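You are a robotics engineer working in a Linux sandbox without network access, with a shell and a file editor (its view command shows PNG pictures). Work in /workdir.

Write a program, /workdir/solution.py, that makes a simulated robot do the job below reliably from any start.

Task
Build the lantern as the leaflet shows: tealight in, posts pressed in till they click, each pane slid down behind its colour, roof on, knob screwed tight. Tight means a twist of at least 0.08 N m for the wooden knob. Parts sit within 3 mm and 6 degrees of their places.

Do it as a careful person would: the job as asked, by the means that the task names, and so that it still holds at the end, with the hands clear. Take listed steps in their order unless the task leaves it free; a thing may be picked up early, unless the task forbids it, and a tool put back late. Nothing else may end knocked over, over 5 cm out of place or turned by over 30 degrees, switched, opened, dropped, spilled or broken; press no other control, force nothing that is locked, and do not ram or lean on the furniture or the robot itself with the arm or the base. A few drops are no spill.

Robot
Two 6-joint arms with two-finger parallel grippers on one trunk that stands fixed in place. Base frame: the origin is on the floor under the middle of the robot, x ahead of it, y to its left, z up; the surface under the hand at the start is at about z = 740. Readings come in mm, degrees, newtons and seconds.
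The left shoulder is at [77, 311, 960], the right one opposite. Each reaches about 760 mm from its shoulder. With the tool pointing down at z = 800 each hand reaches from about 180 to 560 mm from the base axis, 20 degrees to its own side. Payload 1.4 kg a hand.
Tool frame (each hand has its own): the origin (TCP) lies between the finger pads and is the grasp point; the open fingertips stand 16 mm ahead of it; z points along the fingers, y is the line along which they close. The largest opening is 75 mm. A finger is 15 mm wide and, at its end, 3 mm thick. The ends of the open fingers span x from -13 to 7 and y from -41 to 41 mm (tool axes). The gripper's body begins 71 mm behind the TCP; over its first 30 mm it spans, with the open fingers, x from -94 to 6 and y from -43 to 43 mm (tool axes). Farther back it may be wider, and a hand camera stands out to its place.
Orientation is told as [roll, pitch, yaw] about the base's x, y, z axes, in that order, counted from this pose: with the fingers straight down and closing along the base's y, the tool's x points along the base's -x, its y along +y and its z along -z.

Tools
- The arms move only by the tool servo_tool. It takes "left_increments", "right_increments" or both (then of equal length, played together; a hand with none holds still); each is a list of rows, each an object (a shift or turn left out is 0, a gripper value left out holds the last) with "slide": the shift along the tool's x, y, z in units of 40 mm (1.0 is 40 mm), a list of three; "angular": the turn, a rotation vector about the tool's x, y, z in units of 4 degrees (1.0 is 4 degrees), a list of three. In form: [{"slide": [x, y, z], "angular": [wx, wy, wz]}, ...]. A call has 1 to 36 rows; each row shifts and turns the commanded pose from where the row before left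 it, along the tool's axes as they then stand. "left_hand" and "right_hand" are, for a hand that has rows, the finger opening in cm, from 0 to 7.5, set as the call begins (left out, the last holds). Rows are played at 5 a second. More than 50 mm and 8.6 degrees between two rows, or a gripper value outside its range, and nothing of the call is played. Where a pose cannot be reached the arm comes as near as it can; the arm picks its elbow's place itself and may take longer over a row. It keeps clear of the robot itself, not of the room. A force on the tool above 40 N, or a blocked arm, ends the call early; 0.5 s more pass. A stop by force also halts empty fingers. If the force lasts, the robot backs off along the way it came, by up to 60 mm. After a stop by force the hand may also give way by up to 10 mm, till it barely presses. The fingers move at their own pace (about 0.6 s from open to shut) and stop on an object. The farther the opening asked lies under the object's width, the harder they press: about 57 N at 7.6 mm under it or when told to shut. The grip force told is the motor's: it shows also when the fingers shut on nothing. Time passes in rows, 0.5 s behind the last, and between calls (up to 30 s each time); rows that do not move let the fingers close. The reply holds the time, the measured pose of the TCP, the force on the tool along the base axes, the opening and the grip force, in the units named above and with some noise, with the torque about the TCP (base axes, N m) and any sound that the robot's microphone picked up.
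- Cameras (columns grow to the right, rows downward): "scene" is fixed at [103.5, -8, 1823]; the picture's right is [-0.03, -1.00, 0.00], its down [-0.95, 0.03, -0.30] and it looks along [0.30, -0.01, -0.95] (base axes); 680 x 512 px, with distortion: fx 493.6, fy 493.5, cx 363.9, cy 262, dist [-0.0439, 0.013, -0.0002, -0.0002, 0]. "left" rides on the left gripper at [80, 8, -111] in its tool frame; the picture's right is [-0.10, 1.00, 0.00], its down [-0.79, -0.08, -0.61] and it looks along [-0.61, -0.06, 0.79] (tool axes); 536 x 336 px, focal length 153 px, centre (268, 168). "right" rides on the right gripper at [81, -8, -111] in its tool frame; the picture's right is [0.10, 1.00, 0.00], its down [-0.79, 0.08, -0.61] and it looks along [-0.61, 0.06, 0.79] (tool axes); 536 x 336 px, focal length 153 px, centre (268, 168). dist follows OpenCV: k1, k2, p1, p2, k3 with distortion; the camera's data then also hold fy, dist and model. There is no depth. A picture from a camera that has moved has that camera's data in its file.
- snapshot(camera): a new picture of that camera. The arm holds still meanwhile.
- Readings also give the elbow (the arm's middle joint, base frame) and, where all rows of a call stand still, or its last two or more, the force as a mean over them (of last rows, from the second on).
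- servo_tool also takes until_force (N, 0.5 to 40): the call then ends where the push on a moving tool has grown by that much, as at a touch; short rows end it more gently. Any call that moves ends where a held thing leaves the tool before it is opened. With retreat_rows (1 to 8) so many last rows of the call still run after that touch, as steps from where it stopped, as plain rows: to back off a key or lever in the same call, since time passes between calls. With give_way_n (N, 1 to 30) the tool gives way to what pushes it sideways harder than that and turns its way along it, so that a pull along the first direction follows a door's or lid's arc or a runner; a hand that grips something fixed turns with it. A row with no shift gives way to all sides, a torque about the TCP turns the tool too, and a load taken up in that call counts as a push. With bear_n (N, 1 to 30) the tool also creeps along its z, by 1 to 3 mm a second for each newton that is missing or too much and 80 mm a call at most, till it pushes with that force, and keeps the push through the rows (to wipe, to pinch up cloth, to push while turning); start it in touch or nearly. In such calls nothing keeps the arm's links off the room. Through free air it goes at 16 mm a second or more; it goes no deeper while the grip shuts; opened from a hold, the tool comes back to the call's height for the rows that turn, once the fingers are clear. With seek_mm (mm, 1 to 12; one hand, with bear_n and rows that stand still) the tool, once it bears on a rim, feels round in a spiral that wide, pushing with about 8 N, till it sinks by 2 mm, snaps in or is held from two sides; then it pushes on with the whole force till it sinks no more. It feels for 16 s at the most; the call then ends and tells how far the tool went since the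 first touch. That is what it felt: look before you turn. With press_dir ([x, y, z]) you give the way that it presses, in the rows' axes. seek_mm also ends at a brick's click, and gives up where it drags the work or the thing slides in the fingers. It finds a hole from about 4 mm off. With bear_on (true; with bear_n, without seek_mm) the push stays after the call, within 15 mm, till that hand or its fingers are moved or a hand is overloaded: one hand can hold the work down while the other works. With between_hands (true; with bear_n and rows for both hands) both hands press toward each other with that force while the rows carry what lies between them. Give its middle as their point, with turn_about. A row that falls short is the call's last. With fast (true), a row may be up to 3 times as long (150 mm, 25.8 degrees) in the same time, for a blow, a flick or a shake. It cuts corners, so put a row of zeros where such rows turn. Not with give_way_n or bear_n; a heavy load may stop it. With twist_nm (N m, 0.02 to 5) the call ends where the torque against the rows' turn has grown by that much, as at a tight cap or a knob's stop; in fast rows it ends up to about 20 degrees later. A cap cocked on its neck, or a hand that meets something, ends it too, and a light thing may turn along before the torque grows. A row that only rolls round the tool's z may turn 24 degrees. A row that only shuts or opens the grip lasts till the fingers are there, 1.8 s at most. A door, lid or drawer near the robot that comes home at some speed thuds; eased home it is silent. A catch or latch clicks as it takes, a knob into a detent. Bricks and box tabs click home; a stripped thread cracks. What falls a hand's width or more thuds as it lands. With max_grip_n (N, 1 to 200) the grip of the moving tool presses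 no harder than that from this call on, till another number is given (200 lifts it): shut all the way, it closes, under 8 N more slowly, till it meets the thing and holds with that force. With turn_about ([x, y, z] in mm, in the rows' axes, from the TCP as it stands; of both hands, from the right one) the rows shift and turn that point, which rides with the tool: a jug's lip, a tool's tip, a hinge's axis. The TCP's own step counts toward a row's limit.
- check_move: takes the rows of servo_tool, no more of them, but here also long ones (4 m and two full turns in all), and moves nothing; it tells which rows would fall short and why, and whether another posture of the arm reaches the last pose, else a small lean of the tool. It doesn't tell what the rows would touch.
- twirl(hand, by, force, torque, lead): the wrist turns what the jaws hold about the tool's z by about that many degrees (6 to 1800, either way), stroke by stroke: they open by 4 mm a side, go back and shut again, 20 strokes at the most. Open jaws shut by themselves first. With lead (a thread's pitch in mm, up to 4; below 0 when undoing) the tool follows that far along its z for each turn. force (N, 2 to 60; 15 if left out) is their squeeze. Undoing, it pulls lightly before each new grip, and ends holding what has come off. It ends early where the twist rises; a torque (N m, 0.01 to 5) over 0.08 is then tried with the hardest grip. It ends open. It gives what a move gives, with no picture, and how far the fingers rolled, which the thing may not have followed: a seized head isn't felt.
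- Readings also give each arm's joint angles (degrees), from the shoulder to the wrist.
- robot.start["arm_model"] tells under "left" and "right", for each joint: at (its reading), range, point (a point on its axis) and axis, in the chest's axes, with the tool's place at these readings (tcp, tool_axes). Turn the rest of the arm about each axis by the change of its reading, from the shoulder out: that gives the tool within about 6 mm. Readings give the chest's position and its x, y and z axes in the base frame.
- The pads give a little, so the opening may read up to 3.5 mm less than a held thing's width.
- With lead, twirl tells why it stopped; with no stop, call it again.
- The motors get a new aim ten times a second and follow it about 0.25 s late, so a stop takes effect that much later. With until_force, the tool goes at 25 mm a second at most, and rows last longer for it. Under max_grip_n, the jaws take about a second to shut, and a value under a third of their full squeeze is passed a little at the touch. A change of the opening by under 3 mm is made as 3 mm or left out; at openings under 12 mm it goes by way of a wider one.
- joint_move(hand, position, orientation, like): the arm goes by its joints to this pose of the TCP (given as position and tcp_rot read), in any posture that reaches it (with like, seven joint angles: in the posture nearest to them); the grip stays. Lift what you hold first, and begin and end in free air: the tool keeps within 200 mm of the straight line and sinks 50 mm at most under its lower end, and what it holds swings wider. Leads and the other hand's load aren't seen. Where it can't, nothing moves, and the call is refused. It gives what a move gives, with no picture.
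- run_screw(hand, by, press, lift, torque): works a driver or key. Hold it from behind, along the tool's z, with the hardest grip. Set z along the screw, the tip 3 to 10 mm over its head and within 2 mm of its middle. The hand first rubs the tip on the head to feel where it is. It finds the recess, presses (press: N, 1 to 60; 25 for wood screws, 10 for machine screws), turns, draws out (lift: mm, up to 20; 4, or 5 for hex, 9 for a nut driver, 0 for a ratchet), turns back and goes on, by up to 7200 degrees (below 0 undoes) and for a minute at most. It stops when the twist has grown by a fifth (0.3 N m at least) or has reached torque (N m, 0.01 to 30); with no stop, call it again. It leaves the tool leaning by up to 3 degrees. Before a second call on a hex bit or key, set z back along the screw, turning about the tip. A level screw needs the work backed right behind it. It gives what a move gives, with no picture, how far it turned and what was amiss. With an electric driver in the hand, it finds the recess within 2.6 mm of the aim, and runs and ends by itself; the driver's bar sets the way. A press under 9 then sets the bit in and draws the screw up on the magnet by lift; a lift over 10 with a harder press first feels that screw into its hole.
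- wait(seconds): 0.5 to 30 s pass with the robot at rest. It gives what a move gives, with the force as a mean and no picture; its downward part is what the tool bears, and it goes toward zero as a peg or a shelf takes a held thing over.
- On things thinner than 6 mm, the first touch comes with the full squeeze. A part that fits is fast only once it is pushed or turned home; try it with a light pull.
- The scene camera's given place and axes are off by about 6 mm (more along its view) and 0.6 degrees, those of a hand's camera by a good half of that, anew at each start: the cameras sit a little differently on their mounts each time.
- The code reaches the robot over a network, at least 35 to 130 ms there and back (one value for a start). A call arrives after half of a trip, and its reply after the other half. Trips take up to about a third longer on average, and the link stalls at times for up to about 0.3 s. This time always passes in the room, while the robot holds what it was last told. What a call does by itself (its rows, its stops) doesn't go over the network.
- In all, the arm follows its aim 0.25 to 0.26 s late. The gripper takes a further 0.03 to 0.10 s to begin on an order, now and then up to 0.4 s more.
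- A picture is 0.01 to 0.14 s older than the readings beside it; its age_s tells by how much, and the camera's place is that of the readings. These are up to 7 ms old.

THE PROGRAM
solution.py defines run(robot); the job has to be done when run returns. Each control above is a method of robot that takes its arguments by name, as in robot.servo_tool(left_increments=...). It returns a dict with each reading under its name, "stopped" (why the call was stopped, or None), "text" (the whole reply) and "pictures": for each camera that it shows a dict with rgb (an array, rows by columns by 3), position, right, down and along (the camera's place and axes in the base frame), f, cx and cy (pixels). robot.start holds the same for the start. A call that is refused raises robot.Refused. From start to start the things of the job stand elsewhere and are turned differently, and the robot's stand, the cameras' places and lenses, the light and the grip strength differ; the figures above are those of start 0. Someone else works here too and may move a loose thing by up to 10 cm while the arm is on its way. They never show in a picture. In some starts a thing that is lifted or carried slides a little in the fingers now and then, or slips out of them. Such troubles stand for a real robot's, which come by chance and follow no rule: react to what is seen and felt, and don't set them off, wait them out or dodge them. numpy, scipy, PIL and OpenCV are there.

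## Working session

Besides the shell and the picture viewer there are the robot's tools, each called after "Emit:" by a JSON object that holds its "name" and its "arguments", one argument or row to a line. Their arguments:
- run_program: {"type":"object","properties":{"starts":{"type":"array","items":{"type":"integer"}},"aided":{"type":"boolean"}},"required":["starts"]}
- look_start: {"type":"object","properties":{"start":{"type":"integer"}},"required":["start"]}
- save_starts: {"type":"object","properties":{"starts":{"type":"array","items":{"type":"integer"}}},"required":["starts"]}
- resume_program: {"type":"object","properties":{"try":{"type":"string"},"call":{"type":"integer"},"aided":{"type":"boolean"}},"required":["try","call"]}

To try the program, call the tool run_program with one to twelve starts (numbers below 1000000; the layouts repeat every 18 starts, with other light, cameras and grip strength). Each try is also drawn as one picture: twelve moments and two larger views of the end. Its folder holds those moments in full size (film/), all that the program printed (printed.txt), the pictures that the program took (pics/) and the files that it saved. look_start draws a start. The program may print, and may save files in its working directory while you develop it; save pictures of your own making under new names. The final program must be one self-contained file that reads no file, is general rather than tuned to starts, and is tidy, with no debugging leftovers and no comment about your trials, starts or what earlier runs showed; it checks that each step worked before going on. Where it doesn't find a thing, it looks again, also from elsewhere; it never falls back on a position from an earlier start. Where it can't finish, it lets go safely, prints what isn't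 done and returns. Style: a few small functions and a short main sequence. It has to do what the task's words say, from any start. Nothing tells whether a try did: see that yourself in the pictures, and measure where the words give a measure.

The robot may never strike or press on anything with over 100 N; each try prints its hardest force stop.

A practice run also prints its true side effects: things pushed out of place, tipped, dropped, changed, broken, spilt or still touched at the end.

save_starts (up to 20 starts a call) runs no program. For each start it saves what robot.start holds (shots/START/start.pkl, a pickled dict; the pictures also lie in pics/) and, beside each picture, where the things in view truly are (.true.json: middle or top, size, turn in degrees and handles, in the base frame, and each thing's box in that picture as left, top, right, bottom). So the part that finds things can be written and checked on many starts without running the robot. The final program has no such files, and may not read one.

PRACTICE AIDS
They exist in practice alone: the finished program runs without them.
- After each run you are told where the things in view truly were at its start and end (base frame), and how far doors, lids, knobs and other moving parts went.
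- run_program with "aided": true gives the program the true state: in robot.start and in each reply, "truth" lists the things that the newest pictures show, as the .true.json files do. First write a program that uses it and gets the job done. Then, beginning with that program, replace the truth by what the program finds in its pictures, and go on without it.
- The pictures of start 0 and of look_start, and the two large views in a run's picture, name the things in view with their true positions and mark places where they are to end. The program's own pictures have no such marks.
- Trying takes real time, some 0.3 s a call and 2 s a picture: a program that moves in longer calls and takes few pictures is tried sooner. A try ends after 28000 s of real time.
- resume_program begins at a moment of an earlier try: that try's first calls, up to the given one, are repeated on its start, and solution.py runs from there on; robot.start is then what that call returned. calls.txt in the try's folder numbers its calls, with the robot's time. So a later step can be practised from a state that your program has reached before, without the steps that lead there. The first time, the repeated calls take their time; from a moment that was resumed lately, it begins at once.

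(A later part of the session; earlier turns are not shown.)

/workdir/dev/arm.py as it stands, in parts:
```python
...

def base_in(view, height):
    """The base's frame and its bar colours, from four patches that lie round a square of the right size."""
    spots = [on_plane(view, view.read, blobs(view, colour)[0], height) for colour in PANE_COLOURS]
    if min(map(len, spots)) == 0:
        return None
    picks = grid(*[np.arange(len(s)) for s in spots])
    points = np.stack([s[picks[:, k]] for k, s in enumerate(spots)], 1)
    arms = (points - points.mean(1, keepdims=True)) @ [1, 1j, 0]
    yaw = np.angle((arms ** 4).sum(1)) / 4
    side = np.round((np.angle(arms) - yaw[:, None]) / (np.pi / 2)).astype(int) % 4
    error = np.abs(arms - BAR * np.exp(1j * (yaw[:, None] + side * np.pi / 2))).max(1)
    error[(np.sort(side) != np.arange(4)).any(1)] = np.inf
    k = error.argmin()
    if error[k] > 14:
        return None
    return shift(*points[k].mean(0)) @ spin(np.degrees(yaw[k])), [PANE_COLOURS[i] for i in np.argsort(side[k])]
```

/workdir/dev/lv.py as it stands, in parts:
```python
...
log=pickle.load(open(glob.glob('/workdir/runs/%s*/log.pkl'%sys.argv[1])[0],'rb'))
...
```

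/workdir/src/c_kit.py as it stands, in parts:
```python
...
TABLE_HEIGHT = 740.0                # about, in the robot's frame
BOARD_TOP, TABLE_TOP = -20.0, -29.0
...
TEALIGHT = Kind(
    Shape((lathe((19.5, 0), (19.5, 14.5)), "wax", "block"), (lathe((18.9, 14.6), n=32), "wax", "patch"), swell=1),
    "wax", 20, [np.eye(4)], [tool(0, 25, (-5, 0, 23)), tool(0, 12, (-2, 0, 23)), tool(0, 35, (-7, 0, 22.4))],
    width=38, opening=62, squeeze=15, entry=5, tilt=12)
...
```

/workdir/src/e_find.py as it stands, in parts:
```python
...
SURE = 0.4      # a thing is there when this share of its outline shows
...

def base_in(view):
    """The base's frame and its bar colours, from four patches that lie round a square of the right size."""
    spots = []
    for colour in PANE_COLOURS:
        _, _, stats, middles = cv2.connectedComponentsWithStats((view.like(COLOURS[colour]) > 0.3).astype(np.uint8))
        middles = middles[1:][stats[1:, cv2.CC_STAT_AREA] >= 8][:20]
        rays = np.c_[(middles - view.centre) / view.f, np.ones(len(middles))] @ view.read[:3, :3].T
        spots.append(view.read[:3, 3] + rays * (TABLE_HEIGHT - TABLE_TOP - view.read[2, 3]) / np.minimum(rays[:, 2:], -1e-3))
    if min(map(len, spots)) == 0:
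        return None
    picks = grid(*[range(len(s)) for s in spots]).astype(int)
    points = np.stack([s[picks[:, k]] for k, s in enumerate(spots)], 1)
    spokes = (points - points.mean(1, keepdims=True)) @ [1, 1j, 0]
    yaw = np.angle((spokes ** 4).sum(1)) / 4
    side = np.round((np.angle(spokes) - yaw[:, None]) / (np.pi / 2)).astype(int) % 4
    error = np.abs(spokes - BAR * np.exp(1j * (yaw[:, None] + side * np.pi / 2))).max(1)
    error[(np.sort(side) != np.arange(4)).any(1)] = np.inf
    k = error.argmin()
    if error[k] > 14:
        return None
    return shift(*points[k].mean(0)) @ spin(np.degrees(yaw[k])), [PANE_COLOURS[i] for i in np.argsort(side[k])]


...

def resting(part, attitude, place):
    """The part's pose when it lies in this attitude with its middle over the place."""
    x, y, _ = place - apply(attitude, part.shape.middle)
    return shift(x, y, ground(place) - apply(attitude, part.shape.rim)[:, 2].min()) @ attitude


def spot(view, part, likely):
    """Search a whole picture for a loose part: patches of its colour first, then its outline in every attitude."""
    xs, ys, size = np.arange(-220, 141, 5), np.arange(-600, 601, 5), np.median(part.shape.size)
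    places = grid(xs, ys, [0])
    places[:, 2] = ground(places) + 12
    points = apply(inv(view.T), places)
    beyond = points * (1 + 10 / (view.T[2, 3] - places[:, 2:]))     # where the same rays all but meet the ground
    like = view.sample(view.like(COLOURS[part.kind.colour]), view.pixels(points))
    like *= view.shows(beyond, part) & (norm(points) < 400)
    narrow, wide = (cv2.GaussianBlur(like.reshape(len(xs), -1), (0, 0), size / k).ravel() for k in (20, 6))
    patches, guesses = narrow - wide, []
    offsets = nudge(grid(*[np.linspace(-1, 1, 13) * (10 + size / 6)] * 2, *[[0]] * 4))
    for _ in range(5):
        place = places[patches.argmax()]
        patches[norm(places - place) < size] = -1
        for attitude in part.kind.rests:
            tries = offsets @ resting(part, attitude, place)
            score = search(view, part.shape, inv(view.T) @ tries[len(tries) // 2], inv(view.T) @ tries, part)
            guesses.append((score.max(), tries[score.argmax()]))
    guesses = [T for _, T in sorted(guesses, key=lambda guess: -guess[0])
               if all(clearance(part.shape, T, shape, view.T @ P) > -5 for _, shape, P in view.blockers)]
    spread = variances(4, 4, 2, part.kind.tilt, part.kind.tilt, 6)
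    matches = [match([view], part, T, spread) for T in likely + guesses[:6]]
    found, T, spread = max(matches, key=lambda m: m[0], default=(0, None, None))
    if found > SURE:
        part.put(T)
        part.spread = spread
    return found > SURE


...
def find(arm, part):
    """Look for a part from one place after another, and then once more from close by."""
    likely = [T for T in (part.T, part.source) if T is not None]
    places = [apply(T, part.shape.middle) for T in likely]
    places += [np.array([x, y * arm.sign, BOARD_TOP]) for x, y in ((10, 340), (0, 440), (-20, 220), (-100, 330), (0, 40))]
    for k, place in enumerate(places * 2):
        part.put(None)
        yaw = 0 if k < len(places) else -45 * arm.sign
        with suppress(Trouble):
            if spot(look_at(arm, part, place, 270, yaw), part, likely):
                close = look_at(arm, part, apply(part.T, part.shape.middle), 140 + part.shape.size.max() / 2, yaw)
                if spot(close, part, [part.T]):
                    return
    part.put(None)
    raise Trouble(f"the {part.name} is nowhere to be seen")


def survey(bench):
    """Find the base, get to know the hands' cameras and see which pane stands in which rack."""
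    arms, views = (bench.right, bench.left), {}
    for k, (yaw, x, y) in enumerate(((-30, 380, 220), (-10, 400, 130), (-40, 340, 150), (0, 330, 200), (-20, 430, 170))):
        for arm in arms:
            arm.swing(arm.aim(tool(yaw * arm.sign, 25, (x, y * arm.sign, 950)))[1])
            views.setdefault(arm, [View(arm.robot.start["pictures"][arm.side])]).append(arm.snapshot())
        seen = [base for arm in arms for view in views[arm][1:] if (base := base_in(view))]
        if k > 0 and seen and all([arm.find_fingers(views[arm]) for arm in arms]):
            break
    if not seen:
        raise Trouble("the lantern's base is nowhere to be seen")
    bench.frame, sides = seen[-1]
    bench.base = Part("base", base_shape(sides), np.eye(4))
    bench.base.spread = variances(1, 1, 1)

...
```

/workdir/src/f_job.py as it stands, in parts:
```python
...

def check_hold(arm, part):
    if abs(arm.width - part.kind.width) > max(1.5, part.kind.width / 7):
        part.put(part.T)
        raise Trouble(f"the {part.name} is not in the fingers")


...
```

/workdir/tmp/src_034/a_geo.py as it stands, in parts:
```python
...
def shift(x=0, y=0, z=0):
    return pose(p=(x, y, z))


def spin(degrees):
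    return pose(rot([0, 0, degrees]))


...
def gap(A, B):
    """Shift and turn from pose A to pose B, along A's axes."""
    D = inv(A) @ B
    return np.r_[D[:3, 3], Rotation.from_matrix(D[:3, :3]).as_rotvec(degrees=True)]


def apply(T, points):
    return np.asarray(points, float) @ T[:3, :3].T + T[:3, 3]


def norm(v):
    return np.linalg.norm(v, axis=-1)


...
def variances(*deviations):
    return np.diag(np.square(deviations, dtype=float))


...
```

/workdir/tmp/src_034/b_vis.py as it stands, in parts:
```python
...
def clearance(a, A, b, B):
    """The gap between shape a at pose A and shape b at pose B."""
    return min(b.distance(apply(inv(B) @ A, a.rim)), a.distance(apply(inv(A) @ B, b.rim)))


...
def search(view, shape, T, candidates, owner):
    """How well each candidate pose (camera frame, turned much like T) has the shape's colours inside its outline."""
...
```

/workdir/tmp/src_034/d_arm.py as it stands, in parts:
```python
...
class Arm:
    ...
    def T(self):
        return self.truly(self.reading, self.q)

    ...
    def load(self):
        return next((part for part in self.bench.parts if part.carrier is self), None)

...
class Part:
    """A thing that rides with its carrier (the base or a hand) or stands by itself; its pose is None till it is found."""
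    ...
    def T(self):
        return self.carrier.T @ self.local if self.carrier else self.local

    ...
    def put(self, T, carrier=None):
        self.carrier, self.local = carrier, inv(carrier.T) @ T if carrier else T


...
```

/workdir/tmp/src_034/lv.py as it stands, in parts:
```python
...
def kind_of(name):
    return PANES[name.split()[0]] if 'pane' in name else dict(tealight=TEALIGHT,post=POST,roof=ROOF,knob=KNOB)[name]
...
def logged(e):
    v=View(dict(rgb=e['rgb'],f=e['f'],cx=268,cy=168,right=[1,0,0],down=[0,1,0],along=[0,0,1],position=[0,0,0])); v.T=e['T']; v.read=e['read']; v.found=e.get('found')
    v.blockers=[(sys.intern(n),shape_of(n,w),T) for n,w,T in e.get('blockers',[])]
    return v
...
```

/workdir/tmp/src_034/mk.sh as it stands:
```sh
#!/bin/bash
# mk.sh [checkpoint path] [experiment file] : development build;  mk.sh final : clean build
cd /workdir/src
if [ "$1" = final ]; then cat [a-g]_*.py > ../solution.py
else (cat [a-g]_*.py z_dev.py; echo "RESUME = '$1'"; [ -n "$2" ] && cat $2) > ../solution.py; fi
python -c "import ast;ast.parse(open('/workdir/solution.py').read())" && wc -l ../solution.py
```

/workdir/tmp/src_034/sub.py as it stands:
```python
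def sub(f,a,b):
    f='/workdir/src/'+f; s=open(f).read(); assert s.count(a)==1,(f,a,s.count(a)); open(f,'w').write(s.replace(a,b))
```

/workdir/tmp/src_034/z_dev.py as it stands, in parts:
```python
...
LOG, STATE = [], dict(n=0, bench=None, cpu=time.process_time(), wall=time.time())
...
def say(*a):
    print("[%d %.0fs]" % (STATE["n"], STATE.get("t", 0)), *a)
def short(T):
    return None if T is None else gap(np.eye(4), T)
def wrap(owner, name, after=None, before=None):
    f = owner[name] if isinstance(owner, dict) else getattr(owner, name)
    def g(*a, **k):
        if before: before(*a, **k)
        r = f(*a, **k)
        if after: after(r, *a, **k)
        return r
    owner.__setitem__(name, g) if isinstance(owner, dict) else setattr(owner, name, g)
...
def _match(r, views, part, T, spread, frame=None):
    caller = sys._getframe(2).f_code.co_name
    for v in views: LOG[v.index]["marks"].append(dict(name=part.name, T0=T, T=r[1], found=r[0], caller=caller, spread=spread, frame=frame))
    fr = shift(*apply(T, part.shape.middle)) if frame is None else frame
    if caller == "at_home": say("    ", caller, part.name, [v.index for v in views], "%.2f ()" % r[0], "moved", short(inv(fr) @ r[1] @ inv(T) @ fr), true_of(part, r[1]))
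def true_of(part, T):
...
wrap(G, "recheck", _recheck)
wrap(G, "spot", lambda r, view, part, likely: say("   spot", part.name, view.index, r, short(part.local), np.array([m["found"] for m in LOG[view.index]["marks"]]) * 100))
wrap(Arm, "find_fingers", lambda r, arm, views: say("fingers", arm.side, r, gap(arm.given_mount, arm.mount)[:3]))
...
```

```bash
cd /workdir/src; cat > ../tmp/ed.py <<'EOF'
exec(open('/workdir/src/sub.py').read())
sub('e_find.py', '''    guesses = [T for _, T in sorted(guesses, key=lambda guess: -guess[0])
               if all(clearance(part.shape, T, shape, view.T @ P) > -5 for _, shape, P in view.blockers)]
''', '''    others = [(shape, view.T @ P) for owner, shape, P in view.blockers if owner is not part]
    guesses.sort(key=lambda guess: -guess[0])
    guesses = [T for _, T in guesses if all(clearance(part.shape, T, *other) > -5 for other in others)]
''')
EOF
python ../tmp/ed.py; cat > ../tmp/respot.py <<'EOF'
import sys,re,time; runs=sys.argv[1:]; sys.argv=['x']
exec(open('/workdir/src/lv.py').read())
for d in sorted(sum([glob.glob('/workdir/runs/%s*'%r) for r in runs],[])):
    L=pickle.load(open(d+'/log.pkl','rb'))
    for l in open(d+'/printed.txt'):
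        m=re.search(r'spot (.*?) (\d+) (True|False) (\[.*?\]|None)',l)
        if m:
            name,i=m[1],int(m[2]); e=L[i]; v=logged(e); k=kind_of(name)
            if name=='post': continue
            v.blockers=[b for b in v.blockers if b[0]!=name]
            p=Part(name,k.shape,None,k); t=time.time(); r=spot(v,p,[])
            tr=[t for t in e['truth'] if name.split()[0] in t['name']]
            b0=[np.array(t['centre'])-[57,-160,29] for t in L[8]['truth']+L[9]['truth']+L[10]['truth'] if t['name']=='blue glass pane'][0]
            err=norm(apply(p.T,k.shape.middle)+b0-tr[0]['centre']) if r and tr else -1
            if not 0<=err<4.5: print(d[-11:],name,i,m[3],m[4],'->',r,apply(p.T,k.shape.middle) if r else '', tr[0]['centre']-b0 if tr else '','%.1fs'%(time.time()-t),flush=True)
EOF
time python ../tmp/respot.py 034 033 031 030 2>&1 | cut -c1-170
```

```text
030_start18 roof 105 True [-29.2 187.6 -18.8  -0.5  -0.3   7.6] -> True [-32.1 186.9  10.9] [-28. 183.   8.] 0.6s
030_start19 green pane 105 True [  55.4 -270.3  -19.6   -0.3    3.    -1.6] -> True [ 164.8 -244.4  -27.2] [  58. -270.   29.] 0.8s
030_start19 green pane 106 True [  54.3 -270.1  -19.6   -0.2    3.7   -1.2] -> True [  94.9 -285.3  -27.3] [  58. -270.   29.] 0.7s
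030_start19 green pane 107 True [  54.6 -269.7  -19.7   -0.3    3.8   -1.1] -> True [ 164.4 -283.8  -26.5] [  58. -270.   29.] 0.8s
030_start19 green pane 108 True [  53.9 -270.2  -19.8    0.     4.    -0.7] -> False  [  58. -270.   29.] 0.7s
030_start19 green pane 109 True [  53.7 -269.5  -19.6   -0.3    4.2   -1.2] -> True [ 163.7 -241.7  -27.8] [  58. -270.   29.] 0.8s
030_start19 green pane 110 True [  54.2 -269.8  -19.6   -0.     3.5   -0.6] -> True [  95.  -285.2  -27.3] [  58. -270.   29.] 0.7s
030_start19 green pane 111 True [  54.5 -269.7  -19.6   -0.3    3.5   -1. ] -> True [ 162.8 -242.5  -27.8] [  58. -270.   29.] 0.8s
030_start19 green pane 112 True [  54.1 -270.3  -19.7   -0.1    3.6   -0.8] -> False  [  58. -270.   29.] 0.8s
030_start19 green pane 113 True [  54.3 -269.6  -19.7   -0.1    3.6   -0.3] -> True [ 162.3 -242.7  -28. ] [  58. -270.   29.] 0.9s
030_start19 green pane 114 True [  54.4 -270.4  -19.6   -0.1    3.5   -0.9] -> False  [  58. -270.   29.] 0.7s
030_start23 tealight 10 True [  43.1 -405.7  -28.8   22.8   -0.    -0.2] -> True [ -21.1 -112.1  -12.8] [  37. -406.  -14.] 0.2s
030_start23 tealight 11 True [  40.9 -403.5  -26.1   25.7   -0.6    0.5] -> False  [  37. -406.  -14.] 0.2s
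030_start25 green pane 105 True [  55.3 -269.9  -19.9    0.2    3.5    0.5] -> True [ 166.5 -243.7  -26.2] [  58. -270.   29.] 0.8s
030_start25 green pane 106 True [  54.8 -270.1  -19.8   -0.1    3.1   -0.8] -> True [  97.2 -285.3  -27.3] [  58. -270.   29.] 0.8s
030_start25 green pane 107 True [  55.1 -270.4  -19.7   -0.1    3.4   -0.1] -> True [ 165.9 -246.2  -26.7] [  58. -270.   29.] 0.9s
030_start25 green pane 108 True [  54.7 -270.2  -20.1   -0.1    3.4    0.4] -> True [ 108.  -276.8  -26.8] [  58. -270.   29.] 0.8s
030_start25 green pane 109 True [  55.1 -270.3  -19.8    0.     3.6   -0.3] -> True [ 165.3 -245.5  -26.8] [  58. -270.   29.] 0.8s
030_start25 green pane 110 True [  54.8 -270.1  -19.9   -0.1    3.3    0.2] -> True [  95.8 -285.   -27. ] [  58. -270.   29.] 0.7s
030_start25 green pane 111 True [  54.8 -270.2  -19.8   -0.     3.9   -0.8] -> True [ 165.8 -286.9  -27. ] [  58. -270.   29.] 0.8s
030_start25 green pane 112 True [  54.9 -269.9  -19.7   -0.1    3.2    0.1] -> True [  95.4 -285.9  -27.2] [  58. -270.   29.] 0.7s
030_start25 green pane 113 True [  54.6 -270.4  -19.7    0.     4.     0. ] -> True [  92.1 -279.   -27.1] [  58. -270.   29.] 0.8s
030_start25 green pane 114 True [  54.6 -270.   -19.9   -0.1    3.3   -0.7] -> True [  96.5 -286.6  -27.4] [  58. -270.   29.] 0.7s
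030_start28 blue pane 96 False None -> False  [  0. -44.  49.] 0.7s
030_start28 blue pane 97 True [ -1.4 -43.4  -0.6   0.   -0.1 -90.2] -> False  [  0. -44.  49.] 0.7s
030_start28 blue pane 98 True [ -1.2 -42.8  -0.5   0.2   0.7 -89.8] -> False  [  0. -44.  49.] 0.8s
031_start24 tealight 19 True [  85.5 -473.1  -29.1   -0.     0.4    0.4] -> True [  85.9 -473.1  -21.7] [  85. -468.  -22.] 0.3s
031_start30 tealight 11 True [ -73.1 -468.   -28.5    0.     0.4    1. ] -> True [ -72.7 -468.   -21.5] [ -72. -463.  -22.] 0.3s
034_start20 knob 114 True [ 64.8 332.4  -6.7  60.5  74.9 -60.1] -> True [ 16.8 375.3  -7.3] [ 21. 370.  -3.] 1.0s
034_start20 knob 116 True [  77.9  319.2   -7.3 -126.5    1.   127.1] -> True [ 22.1 376.6  -7.4] [ 21. 370.  -3.] 0.8s
034_start24 tealight 11 True [  85.8 -473.9  -28.6   -0.1    0.2   -0.8] -> True [  86.2 -473.9  -21.7] [  85. -468.  -22.] 0.2s
034_start24 knob 143 True [ -47.8 -172.2   -7.2   70.    68.8  -70.3] -> True [-67.7  40.9  13.3] [  2.  -1. 158.] 0.8s
034_start24 knob 144 True [  73.7  138.7   -6.8  119.8   14.9 -119.8] -> False  [  2.  -1. 158.] 0.8s
034_start24 knob 145 True [ 65.3 291.   -8.2 -69.2  69.   69.8] -> True [156.9 100.5 -14.5] [  2.  -1. 158.] 0.9s
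034_start24 knob 147 True [ 49.7 133.7  -7.2   1.7  89.8  -1.7] -> False  [  2.  -1. 158.] 1.0s
034_start24 knob 148 True [  77.2  311.4   -8.4 -125.9    1.   127.8] -> True [156.9 101.  -14.6] [  2.  -1. 158.] 0.9s
034_start24 knob 149 True [ 49.9 134.2  -6.9   6.2  90.3  -6.1] -> True [ 69.2 382.8  -7.3] [  2.  -1. 158.] 1.0s
034_start24 knob 150 True [ 66.2 290.8  -8.  -68.6  69.8  68.9] -> True [156.4  98.7 -14.9] [  2.  -1. 158.] 0.9s
034_start24 knob 153 True [  78.3  132.6   -7.4  126.2    1.6 -126.8] -> False  [  2.  -1. 158.] 0.9s
034_start24 knob 154 True [ 42.9 308.1  -6.9  -1.2  89.4   1.2] -> False  [  2.  -1. 158.] 0.9s
034_start24 knob 155 True [ 68.4 303.2  -7.1 -61.6  74.2  61.3] -> False  [  2.  -1. 158.] 0.9s
034_start24 knob 156 True [ 44.1 147.4  -6.3   6.6  90.7  -6.4] -> True [47.1 74.9 -3.3] [  2.  -1. 158.] 0.9s
034_start29 yellow pane 92 True [ -45.1 -164.8  -19.6    0.1    2.9    0.1] -> True [   4.1 -160.5  -18.8] [ -42. -165.   29.] 0.9s
034_start29 yellow pane 93 True [ -45.8 -164.4  -20.    -0.     2.6   -2.8] -> False  [ -42. -165.   29.] 0.8s
034_start29 yellow pane 94 True [ -45.2 -165.3  -19.7   -0.     3.1   -0. ] -> True [  -1.9 -164.2  -19.2] [ -42. -165.   29.] 0.9s
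034_start29 yellow pane 95 True [ -45.8 -164.8  -19.6    0.     3.1    0.1] -> True [  70.7 -190.5  -19. ] [ -42. -165.   29.] 0.8s
034_start29 yellow pane 96 True [ -45.9 -165.2  -19.6    0.     3.4   -0. ] -> True [  -1.7 -163.5  -19.4] [ -42. -165.   29.] 0.9s
034_start29 yellow pane 97 True [ -46.3 -164.9  -19.6   -0.1    3.6    0.4] -> False  [ -42. -165.   29.] 0.9s
034_start29 yellow pane 98 True [ -46.  -165.3  -19.6   -0.2    3.5   -0.3] -> True [  -1.8 -161.8  -18.5] [ -42. -165.   29.] 1.0s
034_start29 yellow pane 99 True [ -46.6 -164.9  -19.9   -0.1    3.8    0.8] -> False  [ -42. -165.   29.] 0.9s
034_start29 yellow pane 100 True [ -46.4 -165.   -19.8   -0.2    3.8   -0.2] -> True [  -1.7 -161.5  -19. ] [ -42. -165.   29.] 1.0s
034_start29 yellow pane 101 True [ -45.8 -164.6  -19.9    0.1    3.1    0.7] -> False  [ -42. -165.   29.] 0.9s
034_start30 tealight 11 True [ -72.9 -468.3  -28.7    0.1    0.7    0. ] -> True [ -72.8 -468.3  -21.5] [ -72. -463.  -22.] 0.3s
034_start30 knob 125 True [ -42.8  509.3  -16.3  110.8   28.  -112.1] -> True [-57.6 501.3 -16.2] [-55. 496. -16.] 0.9s
034_start30 knob 126 True [ -42.4  509.1  -15.1  105.1   36.  -105.8] -> True [-55.5 501.3 -15.6] [-55. 496. -16.] 0.9s
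034_start30 knob 127 True [ -43.4  510.7  -16.1  108.5   31.9 -108.9] -> True [-57.5 501.7 -15.9] [-55. 496. -16.] 0.9s
034_start30 knob 128 True [ -42.5  508.8  -15.4  105.4   35.5 -106.2] -> True [-55.4 502.1 -16.2] [-55. 496. -16.] 1.0s
034_start30 knob 129 True [ -44.1  511.2  -15.8  107.3   33.2 -108. ] -> True [-57.8 501.8 -16. ] [-55. 496. -16.] 0.9s
034_start30 knob 131 True [ -44.5  511.8  -16.   106.6   35.3 -106. ] -> True [-57.9 501.8 -16.1] [-55. 496. -16.] 0.9s
034_start32 yellow pane 96 True [ -44.9 -165.   -19.6    0.1    3.     0.9] -> True [   5.3 -160.6  -18.2] [ -42. -165.   29.] 0.8s
034_start32 yellow pane 97 True [ -45.6 -165.1  -20.7    0.     2.8    2.9] -> False  [ -42. -165.   29.] 0.7s
034_start32 yellow pane 98 True [ -45.9 -165.2  -19.9    0.2    3.6    0.8] -> True [   0.7 -164.5  -19.4] [ -42. -165.   29.] 0.8s
034_start32 yellow pane 99 True [ -46.2 -165.2  -20.9   -0.1    3.3    2.1] -> True [  17.8 -148.1  -20.7] [ -42. -165.   29.] 0.8s
034_start32 yellow pane 100 True [ -45.9 -165.1  -20.1   -0.1    3.6    0.2] -> True [  -2.2 -163.8  -19.3] [ -42. -165.   29.] 0.9s
034_start32 yellow pane 101 True [ -45.8 -164.9  -21.    -0.     2.9    1.2] -> True [  17.8 -148.1  -20.7] [ -42. -165.   29.] 0.8s
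034_start32 yellow pane 102 True [ -46.9 -164.7  -20.7    0.1    3.5   -3.4] -> True [  -3.1 -163.4  -19.4] [ -42. -165.   29.] 0.9s
034_start32 yellow pane 103 True [ -45.3 -165.3  -20.9   -0.2    2.6    2.1] -> False  [ -42. -165.   29.] 0.8s
034_start32 yellow pane 104 True [ -45.9 -165.3  -20.3   -0.2    3.7    0.5] -> True [  -1.5 -163.6  -19.7] [ -42. -165.   29.] 0.9s
034_start32 yellow pane 105 True [ -45.4 -164.7  -18.8   -0.1    3.    -0.4] -> True [   5.9 -151.1  -20.6] [ -42. -165.   29.] 0.8s
034_start33 yellow pane 96 True [ -45.2 -164.2  -19.7    0.3    2.8   -1. ] -> True [  -3.4 -161.7  -19.2] [ -42. -165.   29.] 0.9s
034_start33 yellow pane 97 True [ -45.8 -164.8  -19.6   -0.1    3.4    0.2] -> True [  72.4 -158.6  -17.9] [ -42. -165.   29.] 0.8s
034_start33 yellow pane 98 True [ -46.5 -165.5  -19.6   -0.4    4.    -0.7] -> True [   3.3 -161.4  -18.9] [ -42. -165.   29.] 0.8s
034_start33 yellow pane 99 True [ -47.2 -164.2  -19.1   -0.2    3.9   -4.5] -> True [  17.8 -148.2  -20.7] [ -42. -165.   29.] 0.7s
034_start33 yellow pane 100 True [ -46.2 -165.1  -19.     0.2    3.7    0.4] -> True [   7.9 -160.5  -18. ] [ -42. -165.   29.] 0.8s
034_start33 yellow pane 101 True [ -46.2 -165.   -19.4   -0.2    3.5    0.4] -> False  [ -42. -165.   29.] 0.7s
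034_start33 yellow pane 102 True [ -46.3 -165.3  -19.5   -0.5    3.7   -0.7] -> True [  -3.2 -163.   -18.8] [ -42. -165.   29.] 0.8s
034_start33 yellow pane 103 True [ -47.8 -163.9  -19.4    0.     4.    -4.7] -> True [  17.7 -147.8  -20.8] [ -42. -165.   29.] 0.8s
034_start33 yellow pane 104 True [ -47.1 -165.1  -19.4    0.1    4.2    0. ] -> True [  -0.8 -162.8  -19.7] [ -42. -165.   29.] 0.9s
034_start33 yellow pane 105 True [ -46.9 -165.1  -20.6    0.     3.4    2.7] -> True [  17.6 -147.7  -20.7] [ -42. -165.   29.] 0.8s
034_start34 yellow pane 92 True [ -45.9 -165.   -19.5   -0.1    3.2   -0.4] -> True [  -2.1 -163.7  -19.3] [ -42. -165.   29.] 0.9s
034_start34 yellow pane 93 True [ -45.8 -165.1  -20.8   -0.2    2.9    1.7] -> False  [ -42. -165.   29.] 0.8s
034_start34 yellow pane 94 True [ -45.4 -165.7  -19.9   -0.1    3.3    1. ] -> True [   1.9 -164.9  -19.1] [ -42. -165.   29.] 0.9s
034_start34 yellow pane 95 True [ -44.6 -165.   -20.8   -0.2    2.2    2.3] -> False  [ -42. -165.   29.] 0.8s
034_start34 yellow pane 96 True [ -45.3 -165.5  -20.3   -0.     3.3    0.4] -> True [  -1. -164.  -19.] [ -42. -165.   29.] 0.9s
034_start34 yellow pane 97 True [ -45.3 -165.3  -20.8   -0.     2.7    3.2] -> False  [ -42. -165.   29.] 0.8s
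034_start34 yellow pane 98 True [ -45.5 -165.3  -20.2    0.1    3.5    0.8] -> True [   4.3 -161.   -18.7] [ -42. -165.   29.] 0.9s
034_start34 yellow pane 99 True [ -45.1 -165.4  -20.6   -0.2    2.3    4. ] -> True [ 155.5 -204.6  -27.4] [ -42. -165.   29.] 0.8s
034_start34 yellow pane 100 True [ -45.5 -165.6  -20.    -0.2    3.2    0.4] -> True [  -0.7 -164.6  -19.8] [ -42. -165.   29.] 0.9s
034_start34 yellow pane 101 True [ -45.9 -165.3  -20.6   -0.1    3.1    3. ] -> False  [ -42. -165.   29.] 0.8s
034_start35 tealight 10 True [  54.8 -408.   -28.6   21.     0.2   -0.1] -> True [ -20.8 -109.7  -12.7] [  49. -408.  -15.] 0.2s
034_start35 tealight 11 True [  53.8 -405.7  -28.    22.9    0.7   -0.1] -> False  [  49. -408.  -15.] 0.2s
034_start35 roof 103 True [-20.  167.9 -17.7   1.1  -1.6   8.4] -> True [-20.8 167.3  10.8] [-17. 168.   8.] 0.4s
034_start37 yellow pane 92 True [ -45.1 -164.8  -19.4    0.2    3.     0.6] -> True [   8.7 -159.6  -19. ] [ -42. -165.   29.] 0.9s
034_start37 yellow pane 93 True [ -46.7 -164.1  -19.1   -0.     3.4   -3.6] -> True [  17.7 -149.   -20.7] [ -42. -165.   29.] 0.8s
034_start37 yellow pane 94 True [ -46.7 -165.5  -19.1   -0.2    3.8   -0. ] -> True [   0.3 -164.5  -19.3] [ -42. -165.   29.] 0.9s
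034_start37 yellow pane 95 True [ -47.4 -164.1  -19.1   -0.2    3.4   -4.8] -> True [  17.9 -148.3  -20.5] [ -42. -165.   29.] 0.8s
034_start37 yellow pane 96 True [ -46.3 -165.3  -18.9   -0.1    3.5    0.1] -> True [  -0.8 -162.4  -19. ] [ -42. -165.   29.] 0.9s
034_start37 yellow pane 97 True [ -46.7 -164.   -19.    -0.1    3.    -5. ] -> False  [ -42. -165.   29.] 0.8s
034_start37 yellow pane 98 True [ -46.3 -165.3  -18.8   -0.1    3.6    0.4] -> True [  -0.8 -167.6  -18.2] [ -42. -165.   29.] 0.8s
034_start37 yellow pane 99 True [ -47.9 -163.7  -19.     0.1    4.    -5.4] -> False  [ -42. -165.   29.] 0.7s
034_start37 yellow pane 100 True [ -47.3 -165.1  -18.8    0.1    4.     0.8] -> True [   1.7 -164.4  -18.9] [ -42. -165.   29.] 0.8s
034_start37 yellow pane 101 True [ -47.4 -163.9  -19.2   -0.     3.5   -4. ] -> True [  17.8 -148.1  -20.7] [ -42. -165.   29.] 0.7s
034_start40 knob 115 True [ 19.2 443.8 -16.5  14.4  89.4 -14.6] -> True [ 35.1 438.4 -16.5] [ 63. 439. -16.] 0.9s
034_start40 knob 118 True [ 84.6 474.2 -17.2  46.1  79.9 -46.8] -> True [ 93.1 459.6 -16.9] [ 93. 455. -16.] 0.9s
real	2m25.975s
user	2m33.131s
sys	0m1.929s
```

```bash
cd /workdir/src; cat > ../tmp/ed.py <<'EOF'
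exec(open('/workdir/src/sub.py').read())
sub('e_find.py', '''    guesses = [T for _, T in guesses if all(clearance(part.shape, T, *other) > -5 for other in others)]
''', '''    guesses = [T for _, T in guesses if all(clearance(part.shape, shift(z=9) @ T, *other) > -2 for other in others)]
''')
EOF
python ../tmp/ed.py; cat > ../tmp/respot.py <<'EOF'
import sys,re,time; runs=sys.argv[1:]; sys.argv=['x']
exec(open('/workdir/src/lv.py').read())
m0=match; got=[]
def match(*a): r=m0(*a); got.append(r[0]); return r
S={}
for d in sorted(sum([glob.glob('/workdir/runs/%s*'%r) for r in runs],[])):
    L=pickle.load(open(d+'/log.pkl','rb'))
    for l in open(d+'/printed.txt'):
        m=re.search(r'spot (.*?) (\d+) (True|False) (\[.*?\]|None)',l)
        if m:
            name,i=m[1],int(m[2]); e=L[i]; v=logged(e); k=kind_of(name)
            if name=='post' or 'pane' in name: continue
            close=any(b[0]==name for b in v.blockers)
            v.blockers=[b for b in v.blockers if b[0]!=name]; got.clear()
            p=Part(name,k.shape,None,k); t=time.time(); r=spot(v,p,[])
            tr=[t for t in e['truth'] if name.split()[0] in t['name']]
            b0=[np.array(t['centre'])-[57,-160,29] for t in L[8]['truth']+L[9]['truth']+L[10]['truth'] if t['name']=='blue glass pane'][0]
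            err=norm(apply(p.T,k.shape.middle)+b0-tr[0]['centre']) if r and tr else 99
            S.setdefault((name,'close' if close else 'far','good' if err<12 else 'bad'),[]).append('%.0f'%(100*max(got,default=0))+('' if err<12 else '(%s:%d)'%(d[-11:].replace('_start','/'),i)))
for k in sorted(S): print(k,' '.join(sorted(S[k])))
EOF
time python ../tmp/respot.py 034 033 031 030 2>&1 | cut -c1-400
```

```text
('knob', 'close', 'bad') 27(034/24:154) 38(034/24:156) 43(034/24:148) 45(034/24:145) 45(034/24:150) 84(034/40:115)
('knob', 'close', 'good') 46 49 57 58 58 58 59 82 83 83 86 86 86 86 89 89 90 90 90 90 90
('knob', 'far', 'bad') 33(034/24:144) 35(034/24:147) 37(034/24:153) 41(034/24:143) 41(034/24:149) 44(034/24:155)
('knob', 'far', 'good') 53 60 68 72 76 77 77 79 79 79 80 81 81 82 84 84 84 85 85 87 87 90
('roof', 'close', 'good') 70 70 70 71 73 74 75 76 76 77 77 80 83
('roof', 'far', 'good') 69 70 72 72 73 74 74 75 75 76 76 76 76
('tealight', 'close', 'good') 84 86 86 89 89 89 89 90 90 90 90 91 91 91 91 91 91 92 92 92 92 92 92 92 92 92 92 93 93 93 93 93 93 93 93 93 93 93 93
('tealight', 'far', 'good') 74 83 85 85 85 85 85 85 85 86 86 86 86 86 86 86 86 87 87 87 87 87 87 87 87 87 87 88 88 88 88 88 88 89 89 90 91 92 93
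real	1m25.210s
user	1m27.804s
sys	0m1.411s
```

```bash
cd /workdir/src; cat > ../tmp/ed.py <<'EOF'
exec(open('/workdir/src/sub.py').read())
sub('e_find.py', '''def base_in(view):
    """The base's frame and its bar colours, from four patches that lie round a square of the right size."""
''', '''def base_in(view, height):
    """The base's frame and its bar colours, from four patches at this height round a square of the right size."""
''')
sub('e_find.py', '''@ view.read[:3, :3].T
        spots.append(view.read[:3, 3] + rays * (TABLE_HEIGHT - TABLE_TOP - view.read[2, 3]) / np.minimum(rays[:, 2:], -1e-3))
''', '''@ view.T[:3, :3].T
        spots.append(view.T[:3, 3] + rays * (height - view.T[2, 3]) / np.minimum(rays[:, 2:], -1e-3))
''')
sub('e_find.py', "(base := base_in(view))]", "(base := base_in(view, TABLE_HEIGHT - TABLE_TOP))]")
sub('e_find.py', '''def resting(part,''', '''def follow_base(view, base):
    """The base is loose as well: go by its bars where they show it clearly better than its last place does."""
    seen = base_in(view, 0)
    if seen and 6 < norm(gap(base.T, seen[0])) < 130:
        old, new = (match([view], base, T, variances(3, 3, .1, .1, .1, 3)) for T in (base.T, seen[0]))
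        if new[0] > max(old[0] + 0.2, SURE):
            base.local, base.spread = new[1], variances(2, 2, 2)


def resting(part,''')
sub('e_find.py', "def spot(view, part, likely):", "def spot(view, part, likely, least):")
sub('e_find.py', '''default=(0, None, None))
    if found > SURE:
        part.put(T)
        part.spread = spread
    return found > SURE
''', '''default=(0, None, None))
    if found > least:
        part.put(T)
        part.spread = spread
    return found > least
''')
sub('e_find.py', '''        yaw = 0 if k < len(places) else -45 * arm.sign
''', '''        yaw, least = (0, SURE + 0.1) if k < len(places) else (-45 * arm.sign, SURE)
''')
sub('e_find.py', "yaw), part, likely):", "yaw), part, likely, SURE):")
sub('e_find.py', "spot(close, part, [part.T])", "spot(close, part, [part.T], least)")
sub('f_job.py', '''    check_hold(arm, part)
    if part.kind is TEALIGHT:''', '''    check_hold(arm, part)
    for view in views:
        follow_base(view, arm.bench.base)
    if part.kind is TEALIGHT:''')
sub('z_dev.py', "lambda r, view, part, likely:", "lambda r, view, part, likely, least:")
sub('z_dev.py', '''    if caller == "at_home": say(''', '''    if part.name == "base": say("     base?", "%.2f" % r[0], short(r[1])[[0, 1, 5]])
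    if caller == "at_home": say(''')
EOF
python ../tmp/ed.py; cat > ../tmp/x_base.py <<'EOF'
def _fake(r, arm, part, grip):
    if part.kind is TEALIGHT and not STATE.get("faked"):
        STATE["faked"] = 1
        arm.bench.base.local = shift(-15, 40) @ spin(12) @ arm.bench.base.local
        say("FAKED base")
wrap(G, "pick", _fake)
def _early(arm, part):
    if arm.bench.parts.index(part) > 1: raise RuntimeError("enough")
wrap(G, "insist", None, _early)
EOF
./mk.sh "" ../tmp/x_base.py; python plantest.py full 0 1 7 2>&1 | cut -c1-150
```

```text
1381 ../solution.py

layout 0 [1 legs 1 0.00 0s]
  tealight     1.0   -0/ 25 [1 legs 1 0.08 0s] -> 2.5   -0/ 25 [ 0.  0. -4.] [3 legs 10 0.04 1s] [1 legs 1 0.00 0s]
  post         0.5   -0/ 50 [2 legs 2 0.00 0s] -> 0.5   -0/ 50 [ 44. -44.  -1.] [1 legs 1 0.00 0s]
  post         0.5   -0/ 50 [2 legs 2 0.03 0s] -> 0.5   -0/ 50 [44. 44. -1.] [1 legs 1 0.00 0s]
  post         0.5   -0/ 50 [2 legs 2 0.05 0s] -> 0.5   -0/ 50 [-44. -44.  -1.] [2 legs 4 0.00 0s]
  post         0.5   -0/ 50 [2 legs 9 0.00 1s] -> 0.5   -0/ 50 [-44.  44.  -1.] [1 legs 1 0.00 0s] [2 legs 2 0.00 0s]
  green pane   0.6   90/ 35 [1 legs 1 0.00 0s] -> 0.7   -0/ 35 [ 0. 44.  0.] [3 legs 13 0.03 2s]
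  blue pane    0.5   90/ 35 [2 legs 9 0.01 1s] -> 0.7   -0/ 35 [ -0. -44.   0.] [2 legs 2 0.07 0s] [1 legs 1 0.00 0s]
  red pane     0.7   90/ 35 [3 legs 10 0.00 1s] -> 0.7   90/ 35 [-44.   0.   0.] [2 legs 9 0.07 1s] [1 legs 1 0.00 0s] [1 legs 1 0.00 0s]
  yellow pane  0.5   90/ 35 [2 legs 2 0.08 0s] -> 0.7   90/ 35 [44.  0.  0.] [2 legs 5 0.00 0s] [1 legs 1 0.04 0s]
  roof         0.5  -82/ 50 [1 legs 1 0.00 0s] -> 0.5   -0/ 50 [ 0.  0. 94.] [3 legs 10 0.00 2s]
  knob         1.6  -30/ 40 [2 legs 2 0.09 0s] -> 0.7   -0/ 40 [  0.   0. 148.] [2 legs 2 0.00 0s] [1 legs 1 0.00 0s]
  12s

layout 1 [1 legs 1 0.00 0s]
  tealight     1.0   -0/ 25 [2 legs 4 0.03 0s] -> 2.5   -0/ 25 [ 0.  0. -4.] [4 legs 18 0.00 1s] [1 legs 1 0.00 0s]
  post         0.5   -0/ 50 [2 legs 2 0.00 0s] -> 0.5   -0/ 50 [ 44. -44.  -1.] [1 legs 1 0.00 0s]
  post         0.5   -0/ 50 [2 legs 3 0.00 0s] -> 0.5   -0/ 50 [44. 44. -1.] [1 legs 1 0.00 0s]
  post         0.5   -0/ 50 [2 legs 2 0.04 0s] -> 0.5   -0/ 50 [-44. -44.  -1.] [2 legs 4 0.00 0s]
  post         0.5   -0/ 50 [2 legs 9 0.00 0s] -> 0.5   -0/ 50 [-44.  44.  -1.] [1 legs 1 0.00 0s] [2 legs 2 0.00 0s] [1 legs 1 0.00 0s]
  red pane     0.6   90/ 35 [1 legs 1 0.00 0s] -> 0.7   90/ 35 [-44.   0.   0.] [2 legs 9 0.00 1s] [1 legs 1 0.00 0s]
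  blue pane    1.7   90/ 35 [2 legs 2 0.00 0s] -> 0.7   -0/ 35 [ -0. -44.   0.] [2 legs 2 0.08 0s] [1 legs 1 0.00 0s]
  yellow pane  0.5   90/ 57 [2 legs 3 0.04 0s] -> 1.1   90/ 57 [44.  0.  0.] [2 legs 5 0.00 0s] [1 legs 1 0.00 0s]
  green pane   0.9   90/ 35 [2 legs 3 0.00 0s] -> 0.7   -0/ 35 [ 0. 44.  0.] [2 legs 6 0.00 1s] [2 legs 2 0.00 0s]
  roof         0.5    8/ 50 [1 legs 1 0.00 0s] -> 0.5   -0/ 50 [ 0.  0. 94.] [2 legs 6 0.00 0s]
  knob         2.6   90/-15 [2 legs 3 0.06 0s] -> 0.7   15/ 75 [  0.   0. 148.] [2 legs 2 0.00 0s] [2 legs 2 0.00 0s]
  9s

layout 7 [1 legs 1 0.00 0s]
  tealight     1.0   20/ 25 [1 legs 1 0.00 0s] -> 2.5   -0/ 25 [ 0.  0. -4.] [4 legs 18 0.00 2s] [1 legs 1 0.00 0s]
  post         0.5   -0/ 50 [2 legs 2 0.00 0s] -> 0.5   -0/ 50 [ 44. -44.  -1.] [1 legs 1 0.00 0s]
  post         0.5   -0/ 50 [2 legs 2 0.09 0s] -> 0.5   -0/ 50 [44. 44. -1.] [1 legs 1 0.00 0s]
  post         0.5   -0/ 50 [2 legs 3 0.00 0s] -> 0.5   -0/ 50 [-44. -44.  -1.] [2 legs 4 0.00 0s]
  post         0.5   -0/ 50 [2 legs 3 0.09 0s] -> 0.5   -0/ 50 [-44.  44.  -1.] [1 legs 1 0.00 0s] [2 legs 2 0.00 0s] [1 legs 1 0.00 0s]
  red pane     1.0   90/ 35 [1 legs 1 0.00 0s] -> 0.7   90/ 35 [-44.   0.   0.] [2 legs 9 0.00 1s] [1 legs 1 0.00 0s]
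  blue pane    1.7   90/ 35 [2 legs 2 0.00 0s] -> 0.7   -0/ 35 [ -0. -44.   0.] [2 legs 2 0.10 0s]
  green pane   1.2  -90/ 35 [2 legs 3 0.05 0s] -> 0.7   -0/ 35 [ 0. 44.  0.] [2 legs 5 0.00 0s] [4 legs 20 0.00 1s]
  yellow pane  0.5   90/ 43 [2 legs 3 0.00 0s] -> 0.7   90/ 43 [44.  0.  0.] [2 legs 5 0.00 0s] [1 legs 1 0.02 0s]
  roof         0.5    4/ 50 [2 legs 2 0.00 0s] -> 0.5   -0/ 50 [ 0.  0. 94.] [2 legs 6 0.00 1s]
  knob         2.1   23/ -2 [2 legs 2 0.03 0s] -> 0.9   15/ 88 [  0.   0. 148.] [2 legs 3 0.00 0s] [1 legs 1 0.03 0s]
  10s
```

Emit:
{"name": "run_program", "arguments": {
  "starts": [41,42],
  "aided": true
}}

```text
start 41: the program ran to its end; ended at 110 s after 100 calls; force stops 0; side effects: none; picture: runs/035_start41/film.png
truly, at the start (base frame, mm): beeswax tealight middle [472.0, -396.0, 755.0], turned -168.0 degrees; red glass pane middle [392.0, -265.0, 798.0], turned -90.0 degrees; blue glass pane middle [492.0, -150.0, 798.0], turned -90.0 degrees; yellow glass pane middle [392.0, -155.0, 798.0], turned -90.0 degrees; green glass pane middle [492.0, -260.0, 798.0], turned -90.0 degrees; lantern roof middle [399.0, 230.0, 777.0], turned -82.0 degrees; grooved lantern post middle [503.0, 325.0, 807.0], turned -90.0 degrees; grooved lantern post middle [503.0, 265.0, 807.0], turned -90.0 degrees; grooved lantern post middle [503.0, 205.0, 807.0], turned -90.0 degrees; grooved lantern post middle [503.0, 145.0, 807.0], turned -90.0 degrees; wooden knob middle [443.0, 341.0, 762.0], turned 157.0 degrees; purple moon cloth middle [368.0, 605.0, 763.0], its own corners [[300.0, 643.0, 740.0], [287.0, 532.0, 741.0], [507.0, 514.0, 740.0], [426.0, 714.0, 740.0]], 38% lying open
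truly, at the end (base frame, mm): beeswax tealight middle [435.0, 9.0, 771.0], turned -67.0 degrees; red glass pane middle [392.0, -265.0, 798.0], turned -90.0 degrees; blue glass pane middle [492.0, -150.0, 798.0], turned -90.0 degrees; yellow glass pane middle [392.0, -155.0, 798.0], turned -90.0 degrees; green glass pane middle [492.0, -260.0, 798.0], turned -90.0 degrees; lantern roof middle [399.0, 230.0, 777.0], turned -82.0 degrees; grooved lantern post middle [503.0, 325.0, 807.0], turned -90.0 degrees; grooved lantern post middle [503.0, 265.0, 807.0], turned -90.0 degrees; grooved lantern post middle [503.0, 205.0, 807.0], turned -90.0 degrees; grooved lantern post middle [479.0, -34.0, 814.0], turned -90.0 degrees; wooden knob middle [443.0, 341.0, 762.0], turned 157.0 degrees; slate lantern base middle [435.0, 10.0, 759.0], turned -90.0 degrees; lantern board middle [435.0, 10.0, 752.0], turned -90.0 degrees; lantern leaflet middle [669.0, 30.0, 873.0], turned -90.0 degrees
s]     look r 31 0.75 jump [ 0.1  0.3 -0.1  0.1  0.  -0. ] base [-0.4 -0.1  0. ]
Traceback (most recent call last):
  File "solution.py", line 1365, in run
    _run(robot)
    ~~~~^^^^^^^
  File "solution.py", line 1241, in run
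    build(bench)
    ~~~~~^^^^^^^
  File "solution.py", line 1225, in build
    insist(arm, parts.pop(0))
    ~~~~~~^^^^^^^^^^^^^^^^^^^
  File "solution.py", line 1278, in g
    if before: before(*a, **k)
               ~~~~~~^^^^^^^^^
  File "solution.py", line 1380, in _early
    if arm.bench.parts.index(part) > 1: raise RuntimeError("enough")
                                        ^^^^^^^^^^^^^^^^^^^^^^^^^^^^
RuntimeError: enough

[100 110s] END cpu 10 wall 258

start 42: the program ran to its end; ended at 100 s after 80 calls; force stops 0; side effects: none; picture: runs/035_start42/film.png
truly, at the start (base frame, mm): beeswax tealight middle [570.0, -458.0, 747.0], turned 67.0 degrees; red glass pane middle [442.0, -265.0, 798.0], turned -90.0 degrees; blue glass pane middle [542.0, -150.0, 798.0], turned -90.0 degrees; yellow glass pane middle [442.0, -155.0, 798.0], turned -90.0 degrees; green glass pane middle [542.0, -260.0, 798.0], turned -90.0 degrees; lantern roof middle [449.0, 230.0, 777.0], turned -82.0 degrees; grooved lantern post middle [553.0, 325.0, 807.0], turned -90.0 degrees; grooved lantern post middle [553.0, 265.0, 807.0], turned -90.0 degrees; grooved lantern post middle [553.0, 205.0, 807.0], turned -90.0 degrees; grooved lantern post middle [553.0, 145.0, 807.0], turned -90.0 degrees; wooden knob middle [487.0, 395.0, 762.0], turned 161.0 degrees; purple moon cloth middle [418.0, 605.0, 763.0], its own corners [[350.0, 643.0, 740.0], [337.0, 532.0, 741.0], [557.0, 514.0, 740.0], [476.0, 714.0, 740.0]], 38% lying open
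truly, at the end (base frame, mm): beeswax tealight middle [570.0, -458.0, 747.0], turned 67.0 degrees; red glass pane middle [442.0, -265.0, 798.0], turned -90.0 degrees; blue glass pane middle [542.0, -150.0, 798.0], turned -90.0 degrees; yellow glass pane middle [442.0, -155.0, 798.0], turned -90.0 degrees; green glass pane middle [542.0, -260.0, 798.0], turned -90.0 degrees; lantern roof middle [449.0, 230.0, 777.0], turned -82.0 degrees; grooved lantern post middle [553.0, 325.0, 807.0], turned -90.0 degrees; grooved lantern post middle [553.0, 265.0, 807.0], turned -90.0 degrees; grooved lantern post middle [553.0, 205.0, 807.0], turned -90.0 degrees; grooved lantern post middle [553.0, 145.0, 807.0], turned -90.0 degrees; wooden knob middle [487.0, 395.0, 762.0], turned 161.0 degrees; slate lantern base middle [485.0, 10.0, 759.0], turned -90.0 degrees; lantern board middle [485.0, 10.0, 752.0], turned -90.0 degrees; lantern leaflet middle [716.0, 85.0, 873.0], turned -91.0 degrees
91s]   plan tealight 4.3 yaw 61 lean 24 -> yaw -0 lean 25 cpu 13
[76 94s]     swing r [  84.  -472.9   32. ] yaw 60 lean 24 lag [ 1.  -0.1  1.5]
[77 94s]     look r 32 0.76 jump [-0.2 -0.  -0.2  0.  -0.   0. ] base [-0.1  0.1 -0.2]
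[77 94s]      confirm tealight [32] 0.71 (0.07 0.71) moved [  1.5 -10.3  -1.7   1.2   1.7   0. ] | est [  86.7 -479.   -23.1] true [  85. -468.  -22.] tilt 0
the tealight is not where it was; trying again
Stopped, as the tealight could not be fitted. Not fitted: tealight, post, post, post, post, yellow pane, green pane, red pane, blue pane, roof, knob.
[80 100s]     swing r [ -70.4 -190.8  199.7] yaw 65 lean 55 lag [-0.  -0.9 -0.6]
[80 100s] END cpu 13 wall 185
```

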